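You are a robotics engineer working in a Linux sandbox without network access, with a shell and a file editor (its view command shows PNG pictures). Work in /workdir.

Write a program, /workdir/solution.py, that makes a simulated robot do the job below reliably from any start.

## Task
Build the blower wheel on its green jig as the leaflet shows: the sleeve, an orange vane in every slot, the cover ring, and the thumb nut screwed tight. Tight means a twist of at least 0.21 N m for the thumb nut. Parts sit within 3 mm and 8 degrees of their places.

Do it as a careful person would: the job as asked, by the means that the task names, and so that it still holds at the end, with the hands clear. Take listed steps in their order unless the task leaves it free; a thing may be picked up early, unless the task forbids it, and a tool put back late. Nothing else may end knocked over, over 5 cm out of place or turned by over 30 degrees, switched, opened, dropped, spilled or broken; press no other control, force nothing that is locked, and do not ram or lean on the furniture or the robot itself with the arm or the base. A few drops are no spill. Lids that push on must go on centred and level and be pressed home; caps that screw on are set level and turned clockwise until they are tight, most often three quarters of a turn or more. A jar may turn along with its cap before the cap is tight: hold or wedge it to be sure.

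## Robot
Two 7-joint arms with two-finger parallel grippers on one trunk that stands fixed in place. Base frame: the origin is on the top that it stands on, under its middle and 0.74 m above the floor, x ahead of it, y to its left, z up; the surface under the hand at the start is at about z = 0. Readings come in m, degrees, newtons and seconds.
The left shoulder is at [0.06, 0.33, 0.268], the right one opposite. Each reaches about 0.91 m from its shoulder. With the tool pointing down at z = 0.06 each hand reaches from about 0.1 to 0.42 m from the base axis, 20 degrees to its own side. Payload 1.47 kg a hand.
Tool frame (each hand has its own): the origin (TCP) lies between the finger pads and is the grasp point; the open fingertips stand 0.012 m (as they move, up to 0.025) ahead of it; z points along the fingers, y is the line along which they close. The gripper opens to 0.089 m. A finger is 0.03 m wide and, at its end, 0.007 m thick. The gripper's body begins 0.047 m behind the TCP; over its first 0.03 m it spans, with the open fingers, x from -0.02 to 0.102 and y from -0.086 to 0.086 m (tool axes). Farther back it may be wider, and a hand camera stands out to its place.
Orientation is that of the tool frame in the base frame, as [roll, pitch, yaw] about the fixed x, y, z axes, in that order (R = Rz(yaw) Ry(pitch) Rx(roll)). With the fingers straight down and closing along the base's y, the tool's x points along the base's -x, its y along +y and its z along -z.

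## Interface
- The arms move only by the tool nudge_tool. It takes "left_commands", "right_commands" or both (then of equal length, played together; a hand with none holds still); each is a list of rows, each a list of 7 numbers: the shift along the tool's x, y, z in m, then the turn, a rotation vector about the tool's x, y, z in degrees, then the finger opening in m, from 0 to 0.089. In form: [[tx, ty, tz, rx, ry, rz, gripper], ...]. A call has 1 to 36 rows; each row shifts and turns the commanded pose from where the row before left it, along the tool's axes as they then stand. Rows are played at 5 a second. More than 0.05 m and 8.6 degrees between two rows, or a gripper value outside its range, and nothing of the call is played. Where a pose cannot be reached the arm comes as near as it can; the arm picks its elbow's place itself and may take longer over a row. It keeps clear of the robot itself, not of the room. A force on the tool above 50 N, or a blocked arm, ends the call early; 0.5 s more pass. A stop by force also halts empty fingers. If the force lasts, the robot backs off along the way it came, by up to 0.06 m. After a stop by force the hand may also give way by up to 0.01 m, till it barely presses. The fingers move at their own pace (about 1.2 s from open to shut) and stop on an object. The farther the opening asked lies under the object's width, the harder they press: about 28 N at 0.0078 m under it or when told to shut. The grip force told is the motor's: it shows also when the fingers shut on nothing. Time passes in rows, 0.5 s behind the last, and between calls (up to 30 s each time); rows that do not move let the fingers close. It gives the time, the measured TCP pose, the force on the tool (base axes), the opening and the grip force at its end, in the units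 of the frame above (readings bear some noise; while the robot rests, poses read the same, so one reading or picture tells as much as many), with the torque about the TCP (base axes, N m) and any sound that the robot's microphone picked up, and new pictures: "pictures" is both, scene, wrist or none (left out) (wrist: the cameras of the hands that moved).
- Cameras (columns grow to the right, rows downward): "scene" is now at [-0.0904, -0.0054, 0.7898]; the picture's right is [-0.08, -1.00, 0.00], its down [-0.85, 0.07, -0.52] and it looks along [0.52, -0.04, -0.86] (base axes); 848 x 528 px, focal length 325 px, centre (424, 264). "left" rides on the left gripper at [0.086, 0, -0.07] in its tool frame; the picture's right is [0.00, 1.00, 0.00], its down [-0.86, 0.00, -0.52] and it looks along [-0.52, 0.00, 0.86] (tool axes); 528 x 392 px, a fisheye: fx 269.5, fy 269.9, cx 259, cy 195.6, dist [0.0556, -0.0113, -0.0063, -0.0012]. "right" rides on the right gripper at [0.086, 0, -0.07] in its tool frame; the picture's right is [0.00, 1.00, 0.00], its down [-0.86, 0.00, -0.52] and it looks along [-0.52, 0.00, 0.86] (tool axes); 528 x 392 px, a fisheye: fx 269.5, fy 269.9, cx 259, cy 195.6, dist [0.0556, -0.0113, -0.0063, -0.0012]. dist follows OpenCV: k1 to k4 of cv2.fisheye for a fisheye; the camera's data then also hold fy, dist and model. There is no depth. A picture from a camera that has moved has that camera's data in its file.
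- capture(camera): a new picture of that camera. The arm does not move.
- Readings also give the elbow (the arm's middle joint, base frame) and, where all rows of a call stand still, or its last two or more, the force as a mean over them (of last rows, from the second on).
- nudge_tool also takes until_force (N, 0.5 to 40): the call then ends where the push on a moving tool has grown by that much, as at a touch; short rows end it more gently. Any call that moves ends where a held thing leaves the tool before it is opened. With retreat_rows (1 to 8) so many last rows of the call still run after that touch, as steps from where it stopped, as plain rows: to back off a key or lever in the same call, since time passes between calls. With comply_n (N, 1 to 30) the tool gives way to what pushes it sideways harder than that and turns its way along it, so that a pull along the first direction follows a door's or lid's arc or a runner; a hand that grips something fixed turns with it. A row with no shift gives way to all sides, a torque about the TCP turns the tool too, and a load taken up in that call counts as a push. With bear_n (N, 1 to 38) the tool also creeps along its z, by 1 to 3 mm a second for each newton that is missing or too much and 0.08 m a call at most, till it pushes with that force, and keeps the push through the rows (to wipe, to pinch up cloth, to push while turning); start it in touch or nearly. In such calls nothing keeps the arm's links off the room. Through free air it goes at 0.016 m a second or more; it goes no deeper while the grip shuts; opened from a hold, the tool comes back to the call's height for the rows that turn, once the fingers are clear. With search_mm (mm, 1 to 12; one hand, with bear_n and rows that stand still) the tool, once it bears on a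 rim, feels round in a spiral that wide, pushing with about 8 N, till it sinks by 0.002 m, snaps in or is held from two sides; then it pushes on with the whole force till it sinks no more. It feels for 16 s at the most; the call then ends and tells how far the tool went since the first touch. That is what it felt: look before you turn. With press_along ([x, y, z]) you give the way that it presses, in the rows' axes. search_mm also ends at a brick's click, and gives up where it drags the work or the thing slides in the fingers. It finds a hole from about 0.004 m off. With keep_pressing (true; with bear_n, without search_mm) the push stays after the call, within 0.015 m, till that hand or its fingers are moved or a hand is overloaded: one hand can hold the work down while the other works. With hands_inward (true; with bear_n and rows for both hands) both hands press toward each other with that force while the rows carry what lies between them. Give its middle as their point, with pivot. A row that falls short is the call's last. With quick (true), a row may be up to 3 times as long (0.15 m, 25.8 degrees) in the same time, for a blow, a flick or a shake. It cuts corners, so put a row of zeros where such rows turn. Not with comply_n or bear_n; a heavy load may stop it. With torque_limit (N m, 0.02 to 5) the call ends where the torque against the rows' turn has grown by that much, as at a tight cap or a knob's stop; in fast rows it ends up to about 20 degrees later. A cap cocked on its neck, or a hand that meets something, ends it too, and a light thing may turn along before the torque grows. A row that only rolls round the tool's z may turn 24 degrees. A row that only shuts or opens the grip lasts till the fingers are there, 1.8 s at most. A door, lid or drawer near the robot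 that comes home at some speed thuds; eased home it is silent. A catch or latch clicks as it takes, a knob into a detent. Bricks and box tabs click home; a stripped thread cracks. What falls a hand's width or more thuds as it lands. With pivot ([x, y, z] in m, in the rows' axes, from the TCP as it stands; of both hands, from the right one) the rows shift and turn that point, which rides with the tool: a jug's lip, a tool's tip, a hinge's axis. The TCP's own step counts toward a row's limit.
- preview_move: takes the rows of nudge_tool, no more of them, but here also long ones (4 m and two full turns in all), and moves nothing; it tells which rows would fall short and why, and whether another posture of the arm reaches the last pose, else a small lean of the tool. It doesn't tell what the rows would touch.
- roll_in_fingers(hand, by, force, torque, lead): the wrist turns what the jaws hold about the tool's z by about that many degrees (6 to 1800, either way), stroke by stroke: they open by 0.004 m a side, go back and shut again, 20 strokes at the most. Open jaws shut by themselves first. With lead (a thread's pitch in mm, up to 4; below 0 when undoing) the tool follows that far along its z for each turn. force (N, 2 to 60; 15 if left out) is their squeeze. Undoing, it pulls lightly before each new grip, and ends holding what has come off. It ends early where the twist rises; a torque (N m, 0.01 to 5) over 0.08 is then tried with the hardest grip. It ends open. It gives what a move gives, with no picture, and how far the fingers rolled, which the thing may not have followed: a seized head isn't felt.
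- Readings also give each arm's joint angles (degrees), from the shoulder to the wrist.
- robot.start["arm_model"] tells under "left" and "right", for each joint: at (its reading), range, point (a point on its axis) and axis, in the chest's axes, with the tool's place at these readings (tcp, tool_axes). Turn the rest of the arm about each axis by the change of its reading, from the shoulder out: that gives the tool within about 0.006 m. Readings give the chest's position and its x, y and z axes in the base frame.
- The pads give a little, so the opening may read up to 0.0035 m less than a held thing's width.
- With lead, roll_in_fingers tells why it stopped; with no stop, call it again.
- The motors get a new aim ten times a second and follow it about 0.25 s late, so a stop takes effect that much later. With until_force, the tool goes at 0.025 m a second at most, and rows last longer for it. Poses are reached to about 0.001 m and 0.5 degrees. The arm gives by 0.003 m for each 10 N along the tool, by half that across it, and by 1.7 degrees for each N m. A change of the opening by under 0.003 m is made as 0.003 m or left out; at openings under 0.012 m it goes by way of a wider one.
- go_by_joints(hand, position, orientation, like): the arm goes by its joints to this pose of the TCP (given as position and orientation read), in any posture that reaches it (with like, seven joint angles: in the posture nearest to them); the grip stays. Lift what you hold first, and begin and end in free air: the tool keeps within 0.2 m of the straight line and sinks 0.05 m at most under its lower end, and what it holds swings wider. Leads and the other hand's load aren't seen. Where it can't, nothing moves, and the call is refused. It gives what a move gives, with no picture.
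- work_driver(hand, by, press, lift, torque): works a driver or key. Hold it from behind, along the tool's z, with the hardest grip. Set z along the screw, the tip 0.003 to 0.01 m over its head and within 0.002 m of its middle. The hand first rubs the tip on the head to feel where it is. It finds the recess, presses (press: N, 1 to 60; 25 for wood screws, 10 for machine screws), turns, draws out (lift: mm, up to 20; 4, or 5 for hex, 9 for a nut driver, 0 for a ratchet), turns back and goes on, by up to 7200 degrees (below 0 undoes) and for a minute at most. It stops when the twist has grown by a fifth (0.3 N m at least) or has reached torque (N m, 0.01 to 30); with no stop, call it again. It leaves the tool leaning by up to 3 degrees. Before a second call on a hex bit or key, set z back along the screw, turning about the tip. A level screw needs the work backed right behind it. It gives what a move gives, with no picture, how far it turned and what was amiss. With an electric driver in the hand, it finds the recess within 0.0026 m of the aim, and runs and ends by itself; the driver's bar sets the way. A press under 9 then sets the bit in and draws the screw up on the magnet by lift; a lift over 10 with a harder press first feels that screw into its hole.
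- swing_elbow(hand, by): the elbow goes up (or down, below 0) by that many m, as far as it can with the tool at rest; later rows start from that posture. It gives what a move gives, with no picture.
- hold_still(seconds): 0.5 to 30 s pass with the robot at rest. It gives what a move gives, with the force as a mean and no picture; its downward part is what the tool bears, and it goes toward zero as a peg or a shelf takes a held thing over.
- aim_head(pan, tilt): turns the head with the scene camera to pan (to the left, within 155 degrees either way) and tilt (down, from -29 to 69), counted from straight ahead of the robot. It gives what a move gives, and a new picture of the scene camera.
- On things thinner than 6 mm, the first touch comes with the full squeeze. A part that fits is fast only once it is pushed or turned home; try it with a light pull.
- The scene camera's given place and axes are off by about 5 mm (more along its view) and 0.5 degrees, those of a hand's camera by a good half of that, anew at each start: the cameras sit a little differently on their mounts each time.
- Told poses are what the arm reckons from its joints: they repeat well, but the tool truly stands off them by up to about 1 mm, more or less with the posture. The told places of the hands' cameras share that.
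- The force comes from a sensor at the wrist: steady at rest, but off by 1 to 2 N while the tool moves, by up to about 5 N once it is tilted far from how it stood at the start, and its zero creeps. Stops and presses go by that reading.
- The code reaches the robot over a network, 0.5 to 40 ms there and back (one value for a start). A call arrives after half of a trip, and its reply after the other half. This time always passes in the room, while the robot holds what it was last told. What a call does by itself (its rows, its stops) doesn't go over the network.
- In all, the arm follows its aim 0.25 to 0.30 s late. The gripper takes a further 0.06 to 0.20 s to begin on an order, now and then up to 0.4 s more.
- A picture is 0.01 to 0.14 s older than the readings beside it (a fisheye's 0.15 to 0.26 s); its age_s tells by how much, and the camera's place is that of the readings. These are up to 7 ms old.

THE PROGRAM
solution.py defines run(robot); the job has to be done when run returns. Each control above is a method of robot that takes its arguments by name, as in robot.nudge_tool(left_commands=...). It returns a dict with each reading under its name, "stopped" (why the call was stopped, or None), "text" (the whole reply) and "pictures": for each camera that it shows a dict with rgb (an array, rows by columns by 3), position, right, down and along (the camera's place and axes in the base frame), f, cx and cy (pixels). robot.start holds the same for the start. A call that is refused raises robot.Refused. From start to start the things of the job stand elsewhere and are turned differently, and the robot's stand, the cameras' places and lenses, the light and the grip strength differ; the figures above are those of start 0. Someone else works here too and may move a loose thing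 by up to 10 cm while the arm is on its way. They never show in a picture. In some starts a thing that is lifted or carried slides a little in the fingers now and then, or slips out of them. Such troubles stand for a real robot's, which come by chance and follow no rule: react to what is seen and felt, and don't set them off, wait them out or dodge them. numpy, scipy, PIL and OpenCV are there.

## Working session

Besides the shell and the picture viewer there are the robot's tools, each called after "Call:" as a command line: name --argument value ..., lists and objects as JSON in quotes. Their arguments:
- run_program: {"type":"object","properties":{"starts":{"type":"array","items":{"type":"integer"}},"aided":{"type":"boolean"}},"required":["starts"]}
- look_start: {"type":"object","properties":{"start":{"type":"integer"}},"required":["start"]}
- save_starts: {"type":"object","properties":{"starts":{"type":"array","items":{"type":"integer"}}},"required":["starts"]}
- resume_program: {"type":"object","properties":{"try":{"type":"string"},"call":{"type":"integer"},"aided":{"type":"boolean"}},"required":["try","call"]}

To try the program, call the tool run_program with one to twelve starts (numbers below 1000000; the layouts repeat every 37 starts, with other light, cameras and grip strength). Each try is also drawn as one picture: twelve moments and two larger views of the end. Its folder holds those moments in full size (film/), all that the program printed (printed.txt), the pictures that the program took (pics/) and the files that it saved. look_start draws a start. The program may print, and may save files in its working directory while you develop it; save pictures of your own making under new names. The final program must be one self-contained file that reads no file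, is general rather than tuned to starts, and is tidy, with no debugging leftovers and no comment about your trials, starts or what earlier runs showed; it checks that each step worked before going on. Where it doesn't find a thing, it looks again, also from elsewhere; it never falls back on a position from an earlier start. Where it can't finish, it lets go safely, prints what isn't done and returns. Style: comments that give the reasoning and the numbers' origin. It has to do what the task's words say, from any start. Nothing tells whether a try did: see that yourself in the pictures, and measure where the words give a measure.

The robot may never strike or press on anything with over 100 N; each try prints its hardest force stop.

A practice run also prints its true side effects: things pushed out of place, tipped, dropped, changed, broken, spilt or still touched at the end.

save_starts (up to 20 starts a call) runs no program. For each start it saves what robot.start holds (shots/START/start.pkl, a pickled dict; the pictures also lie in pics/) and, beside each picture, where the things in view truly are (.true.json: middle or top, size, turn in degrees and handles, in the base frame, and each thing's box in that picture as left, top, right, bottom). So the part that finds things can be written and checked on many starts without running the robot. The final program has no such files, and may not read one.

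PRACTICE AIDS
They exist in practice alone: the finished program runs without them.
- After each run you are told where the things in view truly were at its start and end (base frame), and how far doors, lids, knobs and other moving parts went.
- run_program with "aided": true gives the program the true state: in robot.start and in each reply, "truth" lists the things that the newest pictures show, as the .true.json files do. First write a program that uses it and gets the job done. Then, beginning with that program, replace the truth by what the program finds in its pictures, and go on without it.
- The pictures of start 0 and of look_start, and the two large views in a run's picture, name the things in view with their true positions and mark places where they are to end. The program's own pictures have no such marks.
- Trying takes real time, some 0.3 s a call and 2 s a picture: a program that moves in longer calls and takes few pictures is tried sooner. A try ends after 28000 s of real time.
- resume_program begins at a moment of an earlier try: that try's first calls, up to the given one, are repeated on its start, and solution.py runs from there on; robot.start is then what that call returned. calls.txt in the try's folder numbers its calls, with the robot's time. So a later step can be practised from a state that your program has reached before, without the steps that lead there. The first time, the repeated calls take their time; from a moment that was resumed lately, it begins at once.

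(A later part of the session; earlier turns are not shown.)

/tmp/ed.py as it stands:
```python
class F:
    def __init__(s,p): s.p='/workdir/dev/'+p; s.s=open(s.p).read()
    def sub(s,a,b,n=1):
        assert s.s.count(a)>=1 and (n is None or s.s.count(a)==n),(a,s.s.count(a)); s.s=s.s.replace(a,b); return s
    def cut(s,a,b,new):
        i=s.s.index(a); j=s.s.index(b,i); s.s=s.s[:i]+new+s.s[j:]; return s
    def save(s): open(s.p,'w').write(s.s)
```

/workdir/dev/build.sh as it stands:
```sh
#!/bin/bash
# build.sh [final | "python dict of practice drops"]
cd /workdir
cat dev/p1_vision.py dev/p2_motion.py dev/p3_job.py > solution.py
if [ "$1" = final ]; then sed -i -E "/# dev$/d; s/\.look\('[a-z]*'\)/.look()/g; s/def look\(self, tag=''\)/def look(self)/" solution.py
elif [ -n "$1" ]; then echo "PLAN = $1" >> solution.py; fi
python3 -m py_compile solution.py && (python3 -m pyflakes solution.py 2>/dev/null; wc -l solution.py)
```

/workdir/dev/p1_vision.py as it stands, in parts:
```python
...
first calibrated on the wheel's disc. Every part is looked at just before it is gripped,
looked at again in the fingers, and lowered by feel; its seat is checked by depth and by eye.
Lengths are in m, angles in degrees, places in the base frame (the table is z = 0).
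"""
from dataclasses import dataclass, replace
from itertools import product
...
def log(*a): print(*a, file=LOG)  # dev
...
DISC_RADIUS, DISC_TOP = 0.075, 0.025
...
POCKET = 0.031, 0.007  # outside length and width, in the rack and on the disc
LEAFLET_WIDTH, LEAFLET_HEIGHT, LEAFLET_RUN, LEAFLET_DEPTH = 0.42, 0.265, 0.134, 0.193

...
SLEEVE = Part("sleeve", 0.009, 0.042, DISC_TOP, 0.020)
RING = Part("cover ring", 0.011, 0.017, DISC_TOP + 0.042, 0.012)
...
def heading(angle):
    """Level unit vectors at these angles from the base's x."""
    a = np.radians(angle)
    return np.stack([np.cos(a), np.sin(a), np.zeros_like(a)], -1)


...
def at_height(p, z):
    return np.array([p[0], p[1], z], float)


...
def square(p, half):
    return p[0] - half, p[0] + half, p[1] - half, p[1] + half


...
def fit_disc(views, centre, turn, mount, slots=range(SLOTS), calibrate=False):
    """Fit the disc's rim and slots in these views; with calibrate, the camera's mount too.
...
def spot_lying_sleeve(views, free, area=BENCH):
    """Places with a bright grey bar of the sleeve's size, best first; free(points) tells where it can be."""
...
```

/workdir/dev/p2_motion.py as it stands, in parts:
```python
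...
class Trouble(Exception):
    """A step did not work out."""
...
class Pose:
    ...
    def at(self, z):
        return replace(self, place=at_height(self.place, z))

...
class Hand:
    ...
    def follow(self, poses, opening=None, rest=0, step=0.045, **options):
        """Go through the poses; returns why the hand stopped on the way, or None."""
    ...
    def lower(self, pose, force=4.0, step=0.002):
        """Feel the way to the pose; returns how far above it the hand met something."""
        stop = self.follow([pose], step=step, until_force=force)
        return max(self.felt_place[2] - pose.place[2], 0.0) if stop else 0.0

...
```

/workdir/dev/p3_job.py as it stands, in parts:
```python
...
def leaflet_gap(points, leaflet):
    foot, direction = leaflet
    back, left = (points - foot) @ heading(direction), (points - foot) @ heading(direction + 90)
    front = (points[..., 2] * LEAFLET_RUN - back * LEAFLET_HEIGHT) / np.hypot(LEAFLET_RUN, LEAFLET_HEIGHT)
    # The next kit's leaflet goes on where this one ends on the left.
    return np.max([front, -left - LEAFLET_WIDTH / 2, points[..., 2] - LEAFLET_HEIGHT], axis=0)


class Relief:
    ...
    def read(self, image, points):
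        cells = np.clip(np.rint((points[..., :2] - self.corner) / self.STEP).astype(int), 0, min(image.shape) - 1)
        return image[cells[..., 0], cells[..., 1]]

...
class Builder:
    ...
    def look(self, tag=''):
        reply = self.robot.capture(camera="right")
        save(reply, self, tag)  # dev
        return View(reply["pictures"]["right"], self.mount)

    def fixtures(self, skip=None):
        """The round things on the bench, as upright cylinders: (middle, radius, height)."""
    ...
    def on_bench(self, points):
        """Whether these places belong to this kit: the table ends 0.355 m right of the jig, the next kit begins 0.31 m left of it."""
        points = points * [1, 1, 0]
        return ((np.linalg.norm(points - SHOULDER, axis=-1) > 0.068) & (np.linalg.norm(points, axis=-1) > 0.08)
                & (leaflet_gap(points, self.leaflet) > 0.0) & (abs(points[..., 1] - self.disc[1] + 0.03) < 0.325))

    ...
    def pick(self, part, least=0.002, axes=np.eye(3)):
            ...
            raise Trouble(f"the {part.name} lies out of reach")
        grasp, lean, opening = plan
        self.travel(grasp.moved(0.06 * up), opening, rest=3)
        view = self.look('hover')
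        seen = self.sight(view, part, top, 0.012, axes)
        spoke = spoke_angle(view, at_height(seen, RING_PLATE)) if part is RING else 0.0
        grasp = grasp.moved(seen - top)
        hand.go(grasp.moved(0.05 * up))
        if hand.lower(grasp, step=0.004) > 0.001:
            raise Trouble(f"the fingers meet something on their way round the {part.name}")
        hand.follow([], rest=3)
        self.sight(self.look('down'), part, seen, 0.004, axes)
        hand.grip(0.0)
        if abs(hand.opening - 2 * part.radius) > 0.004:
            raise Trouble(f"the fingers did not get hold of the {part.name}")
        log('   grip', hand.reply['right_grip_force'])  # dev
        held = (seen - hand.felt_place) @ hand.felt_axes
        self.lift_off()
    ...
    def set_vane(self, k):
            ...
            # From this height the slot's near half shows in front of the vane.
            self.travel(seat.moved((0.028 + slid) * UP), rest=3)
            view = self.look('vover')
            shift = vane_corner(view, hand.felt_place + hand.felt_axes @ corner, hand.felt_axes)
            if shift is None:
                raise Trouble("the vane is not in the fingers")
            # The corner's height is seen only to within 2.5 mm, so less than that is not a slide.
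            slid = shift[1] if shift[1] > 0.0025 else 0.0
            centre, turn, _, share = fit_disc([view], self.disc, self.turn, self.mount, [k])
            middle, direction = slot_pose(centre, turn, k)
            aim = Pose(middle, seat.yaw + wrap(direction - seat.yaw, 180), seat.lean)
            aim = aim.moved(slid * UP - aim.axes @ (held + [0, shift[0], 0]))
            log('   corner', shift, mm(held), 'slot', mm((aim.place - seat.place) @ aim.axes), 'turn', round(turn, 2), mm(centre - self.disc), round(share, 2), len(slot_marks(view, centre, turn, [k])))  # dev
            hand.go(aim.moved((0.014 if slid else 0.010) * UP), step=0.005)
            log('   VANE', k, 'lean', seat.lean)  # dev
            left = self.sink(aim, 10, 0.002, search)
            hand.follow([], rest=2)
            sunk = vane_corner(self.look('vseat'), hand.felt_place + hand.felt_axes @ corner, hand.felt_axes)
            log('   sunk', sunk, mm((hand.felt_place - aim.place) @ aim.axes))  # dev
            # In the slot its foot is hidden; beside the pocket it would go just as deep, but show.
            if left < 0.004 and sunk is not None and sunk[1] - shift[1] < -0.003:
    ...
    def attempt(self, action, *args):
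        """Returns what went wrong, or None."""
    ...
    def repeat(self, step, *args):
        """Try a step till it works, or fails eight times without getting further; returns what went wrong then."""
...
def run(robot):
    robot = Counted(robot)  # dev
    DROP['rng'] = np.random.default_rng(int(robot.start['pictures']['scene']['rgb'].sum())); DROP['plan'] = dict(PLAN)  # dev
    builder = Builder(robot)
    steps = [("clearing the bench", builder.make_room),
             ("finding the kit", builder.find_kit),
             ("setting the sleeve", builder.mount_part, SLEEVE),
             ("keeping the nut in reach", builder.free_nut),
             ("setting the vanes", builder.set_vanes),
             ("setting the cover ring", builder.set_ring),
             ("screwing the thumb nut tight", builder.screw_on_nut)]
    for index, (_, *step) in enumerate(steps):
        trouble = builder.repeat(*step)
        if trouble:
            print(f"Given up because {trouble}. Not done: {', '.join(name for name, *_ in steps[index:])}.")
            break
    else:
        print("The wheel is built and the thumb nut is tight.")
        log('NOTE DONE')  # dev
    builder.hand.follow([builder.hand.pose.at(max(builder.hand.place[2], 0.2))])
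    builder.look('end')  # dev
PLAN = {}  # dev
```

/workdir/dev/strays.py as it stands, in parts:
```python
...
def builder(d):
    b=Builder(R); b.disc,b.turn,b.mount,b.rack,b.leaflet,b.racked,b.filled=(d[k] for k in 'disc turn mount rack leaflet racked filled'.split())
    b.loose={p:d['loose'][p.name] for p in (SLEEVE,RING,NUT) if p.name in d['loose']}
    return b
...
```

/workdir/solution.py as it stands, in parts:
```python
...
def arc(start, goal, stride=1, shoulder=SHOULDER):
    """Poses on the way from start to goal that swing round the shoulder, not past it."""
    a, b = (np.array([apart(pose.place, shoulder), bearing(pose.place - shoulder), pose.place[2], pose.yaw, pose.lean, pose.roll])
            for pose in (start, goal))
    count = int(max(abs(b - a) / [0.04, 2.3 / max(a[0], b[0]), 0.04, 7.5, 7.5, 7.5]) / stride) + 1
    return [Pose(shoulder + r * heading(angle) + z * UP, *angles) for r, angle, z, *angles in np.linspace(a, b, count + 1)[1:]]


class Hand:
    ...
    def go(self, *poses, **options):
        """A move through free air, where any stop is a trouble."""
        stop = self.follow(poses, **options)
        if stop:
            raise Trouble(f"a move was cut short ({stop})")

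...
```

View /tmp/m.png

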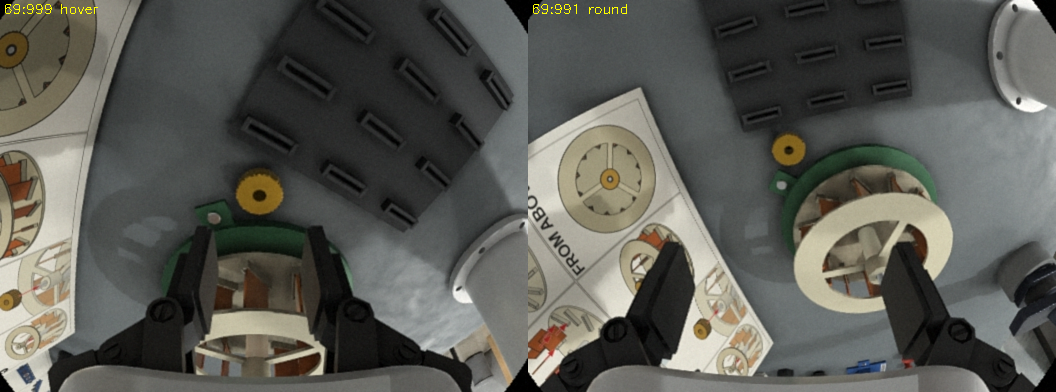

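```bash
cd /workdir; sed -n '243,250p;315,319p;356,361p;398,402p;439,443p' runs/053_start69/log.txt | cut -c1-260; echo; for s in 58 70 71; do grep -B3 "TROUBLE it slipped" runs/053_start$s/log.txt | cut -c1-200; done
```

```text
  222 t=493 p=[ 303.9 -225.4  107.3] y=-26 l=0 e=[-0.   0.1  0. ] F=[ 0.5  0.7 -0.5] T=[-0.1   0.06 -0.01] op=0.012 q7=32.8 
  224 t=494 p=[ 303.7 -225.6  165.2] y=-26 l=0 e=[-0.2 -0.1  0.2] F=[ 0.3  0.7 -0.3] T=[-0.1   0.02  0.  ] op=0.012 q7=32.9 
  225 t=497 p=[ 289.2 -389.7   83.4] y=-0 l=0 e=[-0.4  0.1 -0.1] F=[-0.5  1.3 -0.2] T=[-0.17 -0.08  0.  ] op=0.0241 q7=-12.7 
  226 t=499 p=[ 289.1 -389.7   57.8] y=-0 l=0 e=[-0.5  0.1 -0.7] F=[ 0.5  0.6 -0.3] T=[-0.08  0.07  0.  ] op=0.0241 q7=-12.6 
  227 t=501 p=[ 288.9 -389.4   58.6] y=-0 l=0 e=[-0.5  0.3  0.3] F=[ 0.3  2.3 -0.4] T=[-0.07  0.01  0.02] op=0.002 q7=-12.8 
  228 t=502 p=[ 289.4 -389.3   70.7] y=-0 l=0 e=[-0.2  0.5  0.2] F=[ 0.5  1.3 -0.4] T=[-0.18  0.06  0.  ] op=0.002 q7=-12.6 
  229 t=504 p=[ 323.2 -303.7  164.7] y=5 l=0 e=[ -1.8 -99.5  59.2] F=[ 0.5  1.  -0.3] T=[-0.14  0.07 -0.01] op=0.0 q7=-2.3 stopped in row 8 (right hand): the held thing left the tool; the commanded pose is now the measured one
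TROUBLE it slipped out of the fingers
NOTE pinch ready ax 0 lean -15 roll 0 op 38.0 short 0.03 beyond 2.37
  299 t=649 p=[ 368.5 -258.5   28.4] y=125 l=-15 e=[-0.   0.6  2.1] F=[0.6 1.3 2. ] T=[-0.08 -0.02  0.03] op=0.026 q7=-139.5 
  300 t=650 p=[ 368.1 -259.4   37.7] y=125 l=-15 e=[-0.6 -0.  -0.1] F=[ 0.1  1.2 -0.5] T=[-0.15  0.02  0.02] op=0.026 q7=-137.5 
  301 t=652 p=[ 368.4 -259.2  165.3] y=180 l=-15 e=[  63.4 -199.2  -69.7] F=[ 0.1  1.4 -0.4] T=[-0.19  0.01  0.  ] op=0.0 q7=-114.2 stopped in row 5 (right hand): the held thing left the tool; the commanded pose is now the measured one
TROUBLE it slipped out of the fingers
NOTE pinch ready ax 0 lean -15 roll 0 op 38.0 short 0.43 beyond 2.37
  341 t=731 p=[ 408.5 -365.2   28.2] y=-136 l=-15 e=[ 0.4 -0.1  0.9] F=[0.6 1.5 1.9] T=[-0.18 -0.03  0.04] op=0.026 q7=153.5 
  342 t=732 p=[ 408.3 -364.7   39.3] y=-136 l=-15 e=[ 0.2  0.4 -0. ] F=[ 0.2  1.4 -0.2] T=[-0.2   0.03  0.03] op=0.026 q7=151.6 
  343 t=740 p=[ 366.7 -141.2  212.9] y=84 l=0 e=[-0.1  0.1 -0.9] F=[ 0.1  1.  -0.4] T=[-0.14  0.   -0.01] op=0.026 q7=-54.6 
  344 t=741 p=[ 354.9 -121.4  218.2] y=180 l=-15 e=[ 49.9 -61.4 -16.8] F=[ 0.5  1.2 -0.2] T=[-0.17  0.05 -0.01] op=0.0 q7=-72.8 stopped in row 4 (right hand): the held thing left the tool; the commanded pose is now the measured one
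TROUBLE it slipped out of the fingers
NOTE pinch  ax 2 lean -24 roll 0 op 54.0 short 0.41 beyond 4.62
  384 t=825 p=[ 415.9 -113.7   28.2] y=-0 l=-24 e=[-0.1  0.2  1.8] F=[-0.6  1.8  4.4] T=[-0.19 -0.05 -0.06] op=0.0416 q7=108.9 
  385 t=826 p=[ 415.5 -113.7   37.9] y=-0 l=-24 e=[-0.5  0.2 -0.5] F=[-0.4  1.7 -1.2] T=[-0.23 -0.12 -0.11] op=0.0416 q7=104.3 
  386 t=828 p=[ 396.7 -181.5  164.6] y=-32 l=-24 e=[30.  72.4 80.7] F=[ 0.1  1.1 -0.7] T=[-0.16  0.01  0.  ] op=0.0216 q7=35.1 stopped in row 10 (right hand): the held thing left the tool; the commanded pose is now the measured one
TROUBLE it slipped out of the fingers
NOTE pinch ready ax 0 lean -15 roll 0 op 38.0 short 0.18 beyond 2.37
  426 t=913 p=[ 400.2 -250.    28.1] y=88 l=-15 e=[ 0.2 -0.2  0.8] F=[-0.4  1.   2.7] T=[-0.17  0.06  0.02] op=0.026 q7=-117.3 
  427 t=914 p=[ 399.2 -249.3   39. ] y=88 l=-15 e=[-0.8  0.5 -0.3] F=[ 0.2  1.2 -0.9] T=[-0.14  0.01  0.  ] op=0.026 q7=-110.9 
  428 t=917 p=[ 365.  -144.6  201.6] y=180 l=-15 e=[ 60.  -84.6 -33.4] F=[ 0.3  1.5 -1.3] T=[-0.21  0.05  0.  ] op=0.0 q7=-96.6 stopped in row 12 (right hand): the held thing left the tool; the commanded pose is now the measured one
TROUBLE it slipped out of the fingers

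  545 t=1240 p=[ 345.3 -427.2   57.8] y=-0 l=0 e=[-0.1 -0.1 -0.4] F=[ 0.1  0.  -0.1] T=[-0.01  0.    0.02] op=0.0021 q7=-12.0 
  546 t=1241 p=[ 345.3 -427.    70.3] y=-0 l=0 e=[-0.1  0.  -0.2] F=[-0.1 -0.1 -0.2] T=[-0.01 -0.03  0.03] op=0.0021 q7=-10.9 
  547 t=1242 p=[ 345.8 -427.   164.6] y=65 l=0 e=[ 121.3 -223.4   59.1] F=[ 0.   0.  -0.1] T=[-0.03 -0.01  0.03] op=0.0 q7=-8.5 stopped in row 4 (right hand): the held thing left the tool; the command
TROUBLE it slipped out of the fingers
--
  587 t=1326 p=[ 290.3 -404.8   38.8] y=-65 l=15 e=[ 1.  -1.2  1.1] F=[-0.7 -0.1  3.8] T=[ 0.06 -0.02  0.02] op=0.026 q7=35.1 
  588 t=1327 p=[ 290.3 -403.6   49.4] y=-65 l=15 e=[ 1.  -0.5  0.2] F=[ 0.  -0.2 -0.1] T=[ 0.01 -0.01  0.02] op=0.026 q7=37.1 
  589 t=1328 p=[ 290.3 -404.5  165.8] y=154 l=0 e=[ -91.7 -291.     0.8] F=[ 0.5 -0.1  0.2] T=[-0.01  0.04  0.03] op=0.0 q7=50.1 stopped in row 4 (right hand): the held thing left the tool; the comman
TROUBLE it slipped out of the fingers
  103 t=220 p=[ 284.3 -350.1   46.7] y=-1 l=15 e=[-0.6 -0.7  0.2] F=[-0.6 -1.6 -0.3] T=[-0.14 -0.08  0.04] op=0.0019 q7=-5.0 
  104 t=221 p=[ 285.  -348.9   59. ] y=-1 l=15 e=[-0.2  0.4  0.6] F=[-0.7  0.3 -0.4] T=[-0.04 -0.09  0.02] op=0.0019 q7=-5.4 
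  105 t=225 p=[389.6 -61.2 166. ] y=-66 l=0 e=[-0.1  0.2 85. ] F=[-0.4  0.4  0.1] T=[-0.06 -0.04  0.01] op=0.0 q7=104.2 stopped in row 17 (right hand): the held thing left the tool; the commanded pose
TROUBLE it slipped out of the fingers
--
  166 t=366 p=[403.9 -79.7  28. ] y=-8 l=-15 e=[-0.1  0.3  0.5] F=[0.5 0.3 2.4] T=[0.02 0.05 0.  ] op=0.026 q7=83.3 
  167 t=367 p=[403.2 -80.9  38.8] y=-8 l=-15 e=[-0.8 -0.9 -0.7] F=[-0.1  0.  -0.2] T=[ 0.01 -0.03  0.  ] op=0.026 q7=80.4 
  168 t=371 p=[349.7 -65.9 202.2] y=180 l=-15 e=[ 44.7  -5.9 -32.8] F=[ 0.2  0.  -0.2] T=[0.01 0.04 0.  ] op=0.0 q7=-50.1 stopped in row 19 (right hand): the held thing left the tool; the commanded po
TROUBLE it slipped out of the fingers
  430 t=919 p=[ 457.7 -247.3   28.4] y=12 l=-24 e=[ 0.3 -1.   0.9] F=[0.2 0.5 1.5] T=[-0.01 -0.05 -0.04] op=0.041 q7=10.5 
  431 t=920 p=[ 457.8 -246.9   39.7] y=12 l=-24 e=[ 0.4 -0.6  0.2] F=[ 0.1  0.6 -1.2] T=[-0.04 -0.06 -0.04] op=0.041 q7=10.3 
  432 t=922 p=[ 448.6 -240.1  164.7] y=103 l=-24 e=[ 198.1 -204.3   84.4] F=[ 0.2  1.1 -0.9] T=[-0.15  0.01  0.  ] op=0.0152 q7=1.2 stopped in row 8 (right hand): the held thing left the tool; the com
TROUBLE it slipped out of the fingers
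```

```bash
cd /workdir; python3 - <<'E'
exec(open('/tmp/ed.py').read())
F('p3_job.py').sub("""        if hand.lower(grasp, step=0.004) > 0.001:
            raise Trouble(f"the fingers meet""","""        # Fingertips that end on the rack's plate or on a lug of the jig still have enough of the part between them.
        if hand.lower(grasp, step=0.004) > 0.004:
            raise Trouble(f"the fingers meet""").save()
E
cat dev/mk.py; cat /tmp/t_nut.py; sed -n '840,846p' runs/053_start69/log.txt | cut -c1-160
```

```text
# mk.py run:call[,run:call...] test.py [plan]: solution.py that goes on from one of these looks with the test's body
import sys,pickle,subprocess,numpy as np
cases,test=sys.argv[1:3]; subprocess.run(['/workdir/dev/build.sh']+sys.argv[3:4],stdout=subprocess.DEVNULL)
S=[]
for c in cases.split(','):
    run,n=c.split(':')
    d=pickle.load(open(f'/workdir/runs/{run}/m{int(n):03d}.pkl','rb'))
    S.append((int(n),d['place'],{k:d[k] for k in 'disc turn mount rack leaflet racked filled loose'.split()},
      float([l for l in open(f'/workdir/runs/{run}/calls.txt') if l.split()[0]==n][0].split()[1])))
open('/workdir/solution.py','a').write(f'''
def run(robot):
    n, _, st, _ = min(pickle.loads({pickle.dumps(S)!r}), key=lambda s: abs(s[3] - robot.start['time_s']) + 1000 * np.linalg.norm(s[1] - robot.start['right_position']))
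    robot = Counted(robot); CALLS[0] = n
    b = Builder(robot)
    b.__dict__.update(st); b.loose = {{p: st['loose'][p.name] for p in (SLEEVE, RING, NUT) if p.name in st['loose']}}
    if b.filled: b.wheel_top = 0.07
    DROP['plan'] = dict(PLAN); DROP['rng'] = np.random.default_rng(1)
    try: test(b)
    except Exception:
        import traceback; log('CRASH', traceback.format_exc()[-300:].replace('\\n', '|'))
'''+open(test).read())
def test(b):
    b.mounted=[SLEEVE,RING]
    r=b.repeat(lambda: (setattr(b,'lost_at',b.lost_at if b.lost_at is not None else b.disc+[0.05,0,0]), b.screw_on_nut()))
    log('NOTE RESULT', r); b.hand.follow([b.hand.pose.at(0.2)]); b.look('end')
NOTE spokes -0.0 [([276.0, -175.0, 76.0], 30.0, 0)]
  782 t=1624 p=[ 331.9 -276.7   87.9] y=-60 l=0 e=[ 0.2  0.2 -0.2] F=[ 0.   1.4 -0.5] T=[-0.2  0.   0. ] op=0.0408 q7=71.2 
  783 look hover
   sight thumb nut [ 331.72 -276.85   14.06] [ 0.22 -0.44  0.  ] 1.0 0.98
  784 t=1625 p=[ 331.6 -277.6   77.3] y=-60 l=0 e=[-0.4 -0.3 -0.8] F=[-0.4  1.3 -0.3] T=[-0.19 -0.06  0.  ] op=0.0408 q7=71.1 
  785 t=1629 p=[ 332.6 -276.6   29.9] y=-60 l=0 e=[0.6 0.7 1.8] F=[0.  1.3 0.3] T=[-0.21 -0.02  0.  ] op=0.0408 q7=71.2 stopped in row 13 (right hand): the forc
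TROUBLE the fingers meet something on their way round the thumb nut
```

```bash
cd /workdir; grep -n "look" runs/053_start69/log.txt | awk -F: '$1>815 && $1<845'; python3 dev/mk.py 053_start69:779 /tmp/t_nut.py || true; ls runs/053_start69/m77*.pkl runs/053_start69/m78*.pkl
```

```text
819:  760 look round
821:  763 look round
823:  766 look round
829:  771 look spokes
839:  780 look spokes
842:  783 look hover
runs/053_start69/m771.pkl
runs/053_start69/m780.pkl
runs/053_start69/m783.pklTraceback (most recent call last):
  File "/workdir/dev/mk.py", line 7, in <module>
    d=pickle.load(open(f'/workdir/runs/{run}/m{int(n):03d}.pkl','rb'))
                  ~~~~^^^^^^^^^^^^^^^^^^^^^^^^^^^^^^^^^^^^^^^^^^^^^^^
FileNotFoundError: [Errno 2] No such file or directory: '/workdir/runs/053_start69/m779.pkl'
```

```bash
cd /workdir; cat > /tmp/t_nut2.py <<'E'
def test(b):
    b.mounted=[SLEEVE,RING]
    r=b.repeat(b.screw_on_nut)
    log('NOTE RESULT', r); b.hand.follow([b.hand.pose.at(0.2)]); b.look('end')
E
python3 dev/mk.py 053_start69:780 /tmp/t_nut2.py
```

```text
(no output)
```

Call:
resume_program --try "053_start69" --call 780 --aided true

```text
start 69: the simulator could not run this start; take another
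```

```bash
cd /workdir; python3 - <<'E'
exec(open('/tmp/ed.py').read())
F('p3_job.py').sub("""    builder.hand.follow([builder.hand.pose.at(max(builder.hand.place[2], 0.2))])
""","""    # At this height the fingertips stand 78 mm over the spindle.
    builder.attempt(builder.hand.go, builder.hand.pose.at(max(builder.hand.place[2], 0.2)))
""").save()
E
dev/build.sh final; grep -n -E "log\(|DROP|CALLS|TRUE|truth|pickle|\.reply|open\(|PLAN|tag|# dev|self\.text|time" solution.py; awk 'length>140' solution.py | wc -l; awk '{print length}' solution.py | sort -n | tail -3
cat > /tmp/lint.py <<'E'
import ast,builtins,symtable,re,collections
src=open('/workdir/solution.py').read(); tree=ast.parse(src)
top=symtable.symtable(src,'s','exec'); G={s.get_name() for s in top.get_symbols() if s.is_assigned() or s.is_imported() or s.is_namespace()}
def walk(t):
    for s in t.get_symbols():
        n=s.get_name()
        if s.is_global() and s.is_referenced() and n not in G and not hasattr(builtins,n): print('undefined',n,'in',t.get_name())
    for c in t.get_children(): walk(c)
walk(top)
words=collections.Counter(re.findall(r'[A-Za-z_]\w*',re.sub(r'#.*','',src)))
for n in G:
    if words[n]<2: print('unused global',n)
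for f in ast.walk(tree):
    if isinstance(f,ast.FunctionDef):
        if words[f.name]<2 and not f.name.startswith('__'): print('unused def',f.name)
        st={x.id for x in ast.walk(f) if isinstance(x,ast.Name) and isinstance(x.ctx,ast.Store)}|{a.arg for a in f.args.args}
        ld={x.id for x in ast.walk(f) if isinstance(x,ast.Name) and isinstance(x.ctx,ast.Load)}
        for n in st-ld-{'_','self'}: print('unused local',n,'in',f.name)
A=collections.Counter((x.attr,type(x.ctx).__name__) for x in ast.walk(tree) if isinstance(x,ast.Attribute))
for (a,c) in list(A):
    if c=='Store' and (a,'Load') not in A: print('attr never read',a)
E
python3 /tmp/lint.py
```

```text
1832 solution.py
198:    """The jig's middle to about a centimetre: a green collar round something that is not."""
217:    light = np.log(view.sample(view.light, grid, 255.0) + 15)
275:    light = np.log(view.sample(view.light, grid, 255.0) + 15)
498:    logs = [np.log(view.light + 15) for view in views]
545:        light = np.log(view.sample(view.steel, grid, 255.0) + 15)
560:    logs = [np.log(view.steel + 15) for view in views]
667:    logs = [np.log(view.light + 15) for view in views]
1110:        """Three overlapping views of the bench, from above the leaflet's top edge; each time from other places."""
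1801:        """Try a step till it works, or fails eight times without getting further; returns what went wrong then."""
1
134
135
143
unused global LEAFLET_DEPTH
unused local share in set_vane
```

```bash
cd /workdir; awk 'length>130{print FILENAME": "FNR": "$0}' solution.py; python3 - <<'E'
exec(open('/tmp/ed.py').read())
F('p1_vision.py').sub("LEAFLET_WIDTH, LEAFLET_HEIGHT, LEAFLET_RUN, LEAFLET_DEPTH = 0.42, 0.265, 0.134, 0.193","LEAFLET_WIDTH, LEAFLET_HEIGHT, LEAFLET_RUN = 0.42, 0.265, 0.134  # run: how far back its top edge leans")\
 .sub("""looked at again in the fingers, and lowered by feel; its seat is checked by depth and by eye.
""","""looked at again in the fingers, and lowered by feel; its seat is checked by depth and by eye.
A part that has been moved or has slipped is searched for. If it has fallen over, the right
hand picks it up and the left hand turns it upright.
""").save()
F('p3_job.py').sub("centre, turn, _, share = fit_disc([view]","centre, turn, *_ = fit_disc([view]").sub(" round(share, 2), len(slot_marks"," len(slot_marks")\
 .sub('''"""Whether these places belong to this kit: the table ends 0.355 m right of the jig, the next kit begins 0.31 m left of it."""
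        points = points * [1, 1, 0]
''','''"""Whether these places belong to this kit."""
        points = points * [1, 1, 0]
        # The table ends 0.355 m right of the jig; the next kit begins 0.31 m left of it.
''').save()
E
dev/build.sh final; python3 /tmp/lint.py; grep -n "#" solution.py | cut -c1-175 | sed -E 's/^([0-9]+): +/\1: /' | grep -o -E "^[0-9]+:|#.*" | paste - - | head -130
```

```text
solution.py: 570:             edges += [(middle + end * SLEEVE.height / 2 * axis + 0.8 * SLEEVE.radius * UP + along / 4 * across, end * axis) for end in (1, -1)]
solution.py: 575:     poses = [np.r_[spot, direction] for spot in spot_lying_sleeve(views, free, square(near, 0.09)) for direction in range(0, 180, 10)]
solution.py: 1042:         return (self.fixtures(skip) + [(self.disc, 0.085, DISC_TOP), (self.disc, DISC_RADIUS, self.wheel_top), (self.disc, 0.015, 0.1)]
solution.py: 1105:         self.left.go(*(pose for a, b in zip(stops, stops[1:]) for pose in arc(a, b, shoulder=self.left.shoulder)), opening=opening)
solution.py: 1162:         self.rack = fit_rack(views, lambda p: (leaflet_gap(p, self.leaflet) > 0.01) & (np.linalg.norm(p - self.disc, axis=-1) > 0.09))
solution.py: 1174:         """Whether these places belong to this kit: the table ends 0.355 m right of the jig, the next kit begins 0.31 m left of it."""
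solution.py: 1313:         return max((at_height(self.disc, 0) + r * heading(a) for r in (0.13, 0.15, 0.17, 0.19) for a in range(0, 360, 10)), key=room)
1835 solution.py
18:	# The kit's sizes, measured in hand camera pictures and by touch.
21:	# slant: against the disc's radius
22:	# each slot is a raised pocket with a 1.2 mm chamfer all round
24:	# how far the fingertips reach down past a vane's top
26:	# three pockets along the vanes' width, four across
28:	# outside length and width, in the rack and on the disc
29:	# run: how far back its top edge leans
36:	# of the round top that the fingers take
38:	# height of its foot in the finished wheel
39:	# how far the fingertips reach down past its top
45:	# radius; the spindle's is 0.004
48:	# The part of the table where the kit can lie: x from, x to, y from, y to.
104:	# ------------------------------------------------------------------ seeing
118:	# Most of any picture is grey (table, walls, robot), which tells the colour cast.
125:	# the parts are warm, the table is bluish
127:	# as redness, but shadows hardly change it
128:	# The steel sleeve is grey; this map dims the beige disc and ring to about the table's level.
130:	# Typical colours: vane (140, 65, 25), nut (160, 120, 30), jig (45, 100, 60).
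148:	# the lens model ends there
223:	# A nut printed on the leaflet has paper round it, which is brighter than the nut.
227:	# Spokes, glints and neighbours may spoil a few directions, the ring's more than the sleeve's.
315:	# The dark mouth of a slot lies under its chamfer.
340:	# seen too much from the side, where a lit wall shifts the dark line
345:	# outside the picture, or behind a vane
360:	# The mount is said to be off by some 3 mm and 0.3 degrees; a known disc stays
361:	# within 1 mm, but has 2 degrees of play on its jig.
386:	# Stray points count ever less; neighbouring points err together, hence the 0.3.
417:	# The outline runs along the far top edge and two diagonally opposite upright edges.
427:	# Seen edge on, a vane is a mere line.
437:	# Over a vane's foot it is orange at every height.
488:	# The first round finds the height; in the second, bore and outline must both fit there.
513:	# The hub's bore tells the place, the band round it the tilt.
514:	# on the spindle, the bore is filled
532:	# Flat, it nearly fills the circle round it; on its edge, a third of it.
550:	# Beside it, at its corners and beyond its ends; one of the eight may touch a neighbour.
554:	# It lies on the table, or higher up on the rack or the disc.
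610:	# Only patches that reach close to the place count: the leaflet shows orange vanes too.
640:	# Where something hides a part of the vane, the patch ends inside the outline;
641:	# where a second vane touches it, the patch goes on far beyond.
666:	# Points along the foot and the lower part of both sides: across, share of the way up.
690:	# ------------------------------------------------------------------ moving
692:	# the right arm's foot
693:	# the gripper's full opening
694:	# fingertips ahead of the TCP at openings up to 0.04
695:	# TCP height at which a held vane or ring clears the spindle
696:	# The elbow folds no further once the wrist is this near the shoulder's axis, so nearer
697:	# places are reached by leaning the wrist outward. WRIST is its distance from the TCP.
769:	# the left arm and its joints are a mirror image
773:	# goals that the arm did not get to, whatever the preview had said
820:	# a loaded arm gives, but its commanded pose stays
829:	# Each move ends some 0.3 mm off by chance, so a reading corrects the track only in part.
850:	# ------------------------------------------------------------------ keeping clear
852:	# A finger's thickness at several places along the tool's z; the last ones are its links.
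860:	# Over the last 16 mm the links hardly close any further.
877:	# The next kit's leaflet goes on where this one ends on the left.
888:	# The jig's lugs are known only by their colour.
890:	# The leaflet is a slope, taken 2 mm nearer than it was seen.
927:	# the axes of its box along which it can be gripped
928:	# of the right hand, toward the free end
929:	# how far the right fingers' edge stands from the thing's middle, toward the free end
930:	# 0 for a thing that only has to be brought into the open
933:	# Fingertips that stand flat on the table tend to ride over a 2 mm edge; their corners hold it.
942:	# the box's axis along which the fingers close
945:	# the direction in which the fingers go in
947:	# whether the left hand can take it over as it is
959:	# less of a slope is the picture's error
962:	# the fingers' lowest
988:	# It turns by itself as it brushes past things, so only its width has to fit through.
1005:	# ------------------------------------------------------------------ the job
1007:	# off the bench, on the left arm's own side
1018:	# part: middle of its top, where it was last seen
1019:	# middles of the feet of the vanes in the rack
1020:	# numbers of the slots that hold a vane
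1022:	# height of the wheel's rim so far
1023:	# width of what the right hand has lifted
1024:	# after a trouble: where what was carried left the hand
1027:	# ---- looking and getting about
1090:	# the fingers spread only once they are clear
1091:	# At 0.08 the fingertips clear any loose part, at 0.13 the spindle too.
1109:	# ---- finding out where things are
1151:	# Views from all round tell the camera's shift; the far ones tell how it is turned.
1178:	# The table ends 0.355 m right of the jig; the next kit begins 0.31 m left of it.
1207:	# the ring hides it
1237:	# ---- sleeve, ring and nut
1244:	# A leaning fingertip's lower corner must not come nearer to the table.
1262:	# if anything goes wrong from here on, it is looked for anew
1273:	# Fingertips that end on the rack's plate or on a lug of the jig still have enough of the part between them.
1343:	# The leaflet shows one of the ring's spokes pointing ahead.
1347:	# The nut stops on its thread, some 7.5 mm short of its seat.
1354:	# A part slides straight down, so it is where the line of sight meets that line.
1357:	# If anything goes wrong from here on, it is let go where it is: a nut on its thread would lift the wheel.
1392:	# A ring that fell may have knocked vanes out.
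1409:	# Lifted a little, it does not drag the vanes along.
1428:	# a falling nut may have turned it, or it had to come off to free the nut
1430:	# half as much again as the job's 0.21 N m
1439:	# A nut that is tight while it stands high has jammed on its way, and is backed off first.
1440:	# the thread is M8 x 1.25
1446:	# if that did not stop it, the fingers slip before they get there
1449:	# ---- things that have fallen
1465:	# the arm would come too near the robot's own body, for one
1468:	# Fingertips that are to stand on something are sent 1.5 mm too far, to be sure that they do.
1485:	# it stood on its edge, and is held by its broad sides
1503:	# the hand has met something else
1504:	# the arm's give makes this some 5 N
1506:	# it may have stayed behind
1512:	# Its broad side is turned as far down as the wrist allows; from there it topples onto that side.
1526:	# Both arms reach this place over the bench, with the free end pointing ahead.
1529:	# The two hands' fingers pass each other at 4 mm, and the left tips go 10 mm past the middle.
1592:	# Its shaded lower edge hardly shows, so it tends to be seen above what it rests on.
1610:	# The left hand has the sleeve's lower end, but the nut's near side.
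1636:	# Over its own plate the fingers have room, even where that dips into the wheel's outline.
1652:	# ---- vanes
1684:	# A fallen vane comes first, as it may be in the way; one that is hemmed in waits till the rack is empty.
1703:	# From this height the slot's near half shows in front of the vane.
1709:	# The corner's height is seen only to within 2.5 mm, so less than that is not a slide.
1719:	# In the slot its foot is hidden; beside the pocket it would go just as deep, but show.
1751:	# A vane seen edge on hardly shows, and one that lies across an empty seat looks much like one in it.
1755:	# A seated vane gives 0.7 at the least, mostly over 0.88; one that stands beside its slot gives about 0.6.
1769:	# Beginning with the slot on the rack's side.
1775:	# ---- when something goes wrong
1782:	# Fingers that have lost a part may have shut on something else, such as the spindle.
1798:	# the last comes from a fit on a spoiled picture
1834:	# At this height the fingertips stand 78 mm over the spindle.
```

```bash
cd /workdir; python3 - <<'E'
exec(open('/tmp/ed.py').read())
F('p1_vision.py').sub("""+ along / 4 * across, end * axis) for end in (1, -1)]""","""+ along / 4 * across, end * axis)
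                      for end in (1, -1)]""")\
 .sub("""    poses = [np.r_[spot, direction] for spot in spot_lying_sleeve(views, free, square(near, 0.09)) for direction in range(0, 180, 10)]
""","""    spots = spot_lying_sleeve(views, free, square(near, 0.09))
    poses = [np.r_[spot, direction] for spot in spots for direction in range(0, 180, 10)]
""").save()
F('p3_job.py').sub("""        return (self.fixtures(skip) + [(self.disc, 0.085, DISC_TOP), (self.disc, DISC_RADIUS, self.wheel_top), (self.disc, 0.015, 0.1)]
""","""        return (self.fixtures(skip)
                + [(self.disc, 0.085, DISC_TOP), (self.disc, DISC_RADIUS, self.wheel_top), (self.disc, 0.015, 0.1)]
""").sub("""        self.left.go(*(pose for a, b in zip(stops, stops[1:]) for pose in arc(a, b, shoulder=self.left.shoulder)), opening=opening)
""","""        poses = [pose for a, b in zip(stops, stops[1:]) for pose in arc(a, b, shoulder=self.left.shoulder)]
        self.left.go(*poses, opening=opening)
""").sub("""lambda p: (leaflet_gap(p, self.leaflet) > 0.01) & (np.linalg.norm(p - self.disc, axis=-1) > 0.09))""","""lambda p: (leaflet_gap(p, self.leaflet) > 0.01)
                             & (np.linalg.norm(p - self.disc, axis=-1) > 0.09))""")\
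 .sub("""        return max((at_height(self.disc, 0) + r * heading(a) for r in (0.13, 0.15, 0.17, 0.19) for a in range(0, 360, 10)), key=room)
""","""        spots = [at_height(self.disc, 0) + r * heading(a) for r in (0.13, 0.15, 0.17, 0.19) for a in range(0, 360, 10)]
        return max(spots, key=room)
""").save()
E
dev/build.sh final; python3 /tmp/lint.py; awk '{print length}' solution.py | sort -n | tail -1; tail -28 solution.py; cp solution.py dev/final_a.py; md5sum solution.py
```

```text
1841 solution.py
130
            if not trouble:
                break
            for _ in range(3):
                if not self.attempt(self.let_go):
                    break
            failures = 1 if len(self.filled) > furthest else failures + 1
            furthest = max(furthest, len(self.filled))
        return trouble


def run(robot):
    builder = Builder(robot)
    steps = [("clearing the bench", builder.make_room),
             ("finding the kit", builder.find_kit),
             ("setting the sleeve", builder.mount_part, SLEEVE),
             ("keeping the nut in reach", builder.free_nut),
             ("setting the vanes", builder.set_vanes),
             ("setting the cover ring", builder.set_ring),
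             ("screwing the thumb nut tight", builder.screw_on_nut)]
    for index, (_, *step) in enumerate(steps):
        trouble = builder.repeat(*step)
        if trouble:
            print(f"Given up because {trouble}. Not done: {', '.join(name for name, *_ in steps[index:])}.")
            break
    else:
        print("The wheel is built and the thumb nut is tight.")
    # At this height the fingertips stand 78 mm over the spindle.
    builder.attempt(builder.hand.go, builder.hand.pose.at(max(builder.hand.place[2], 0.2)))
bd102bbeb4477b61f7b19a24775ab777  solution.py
```

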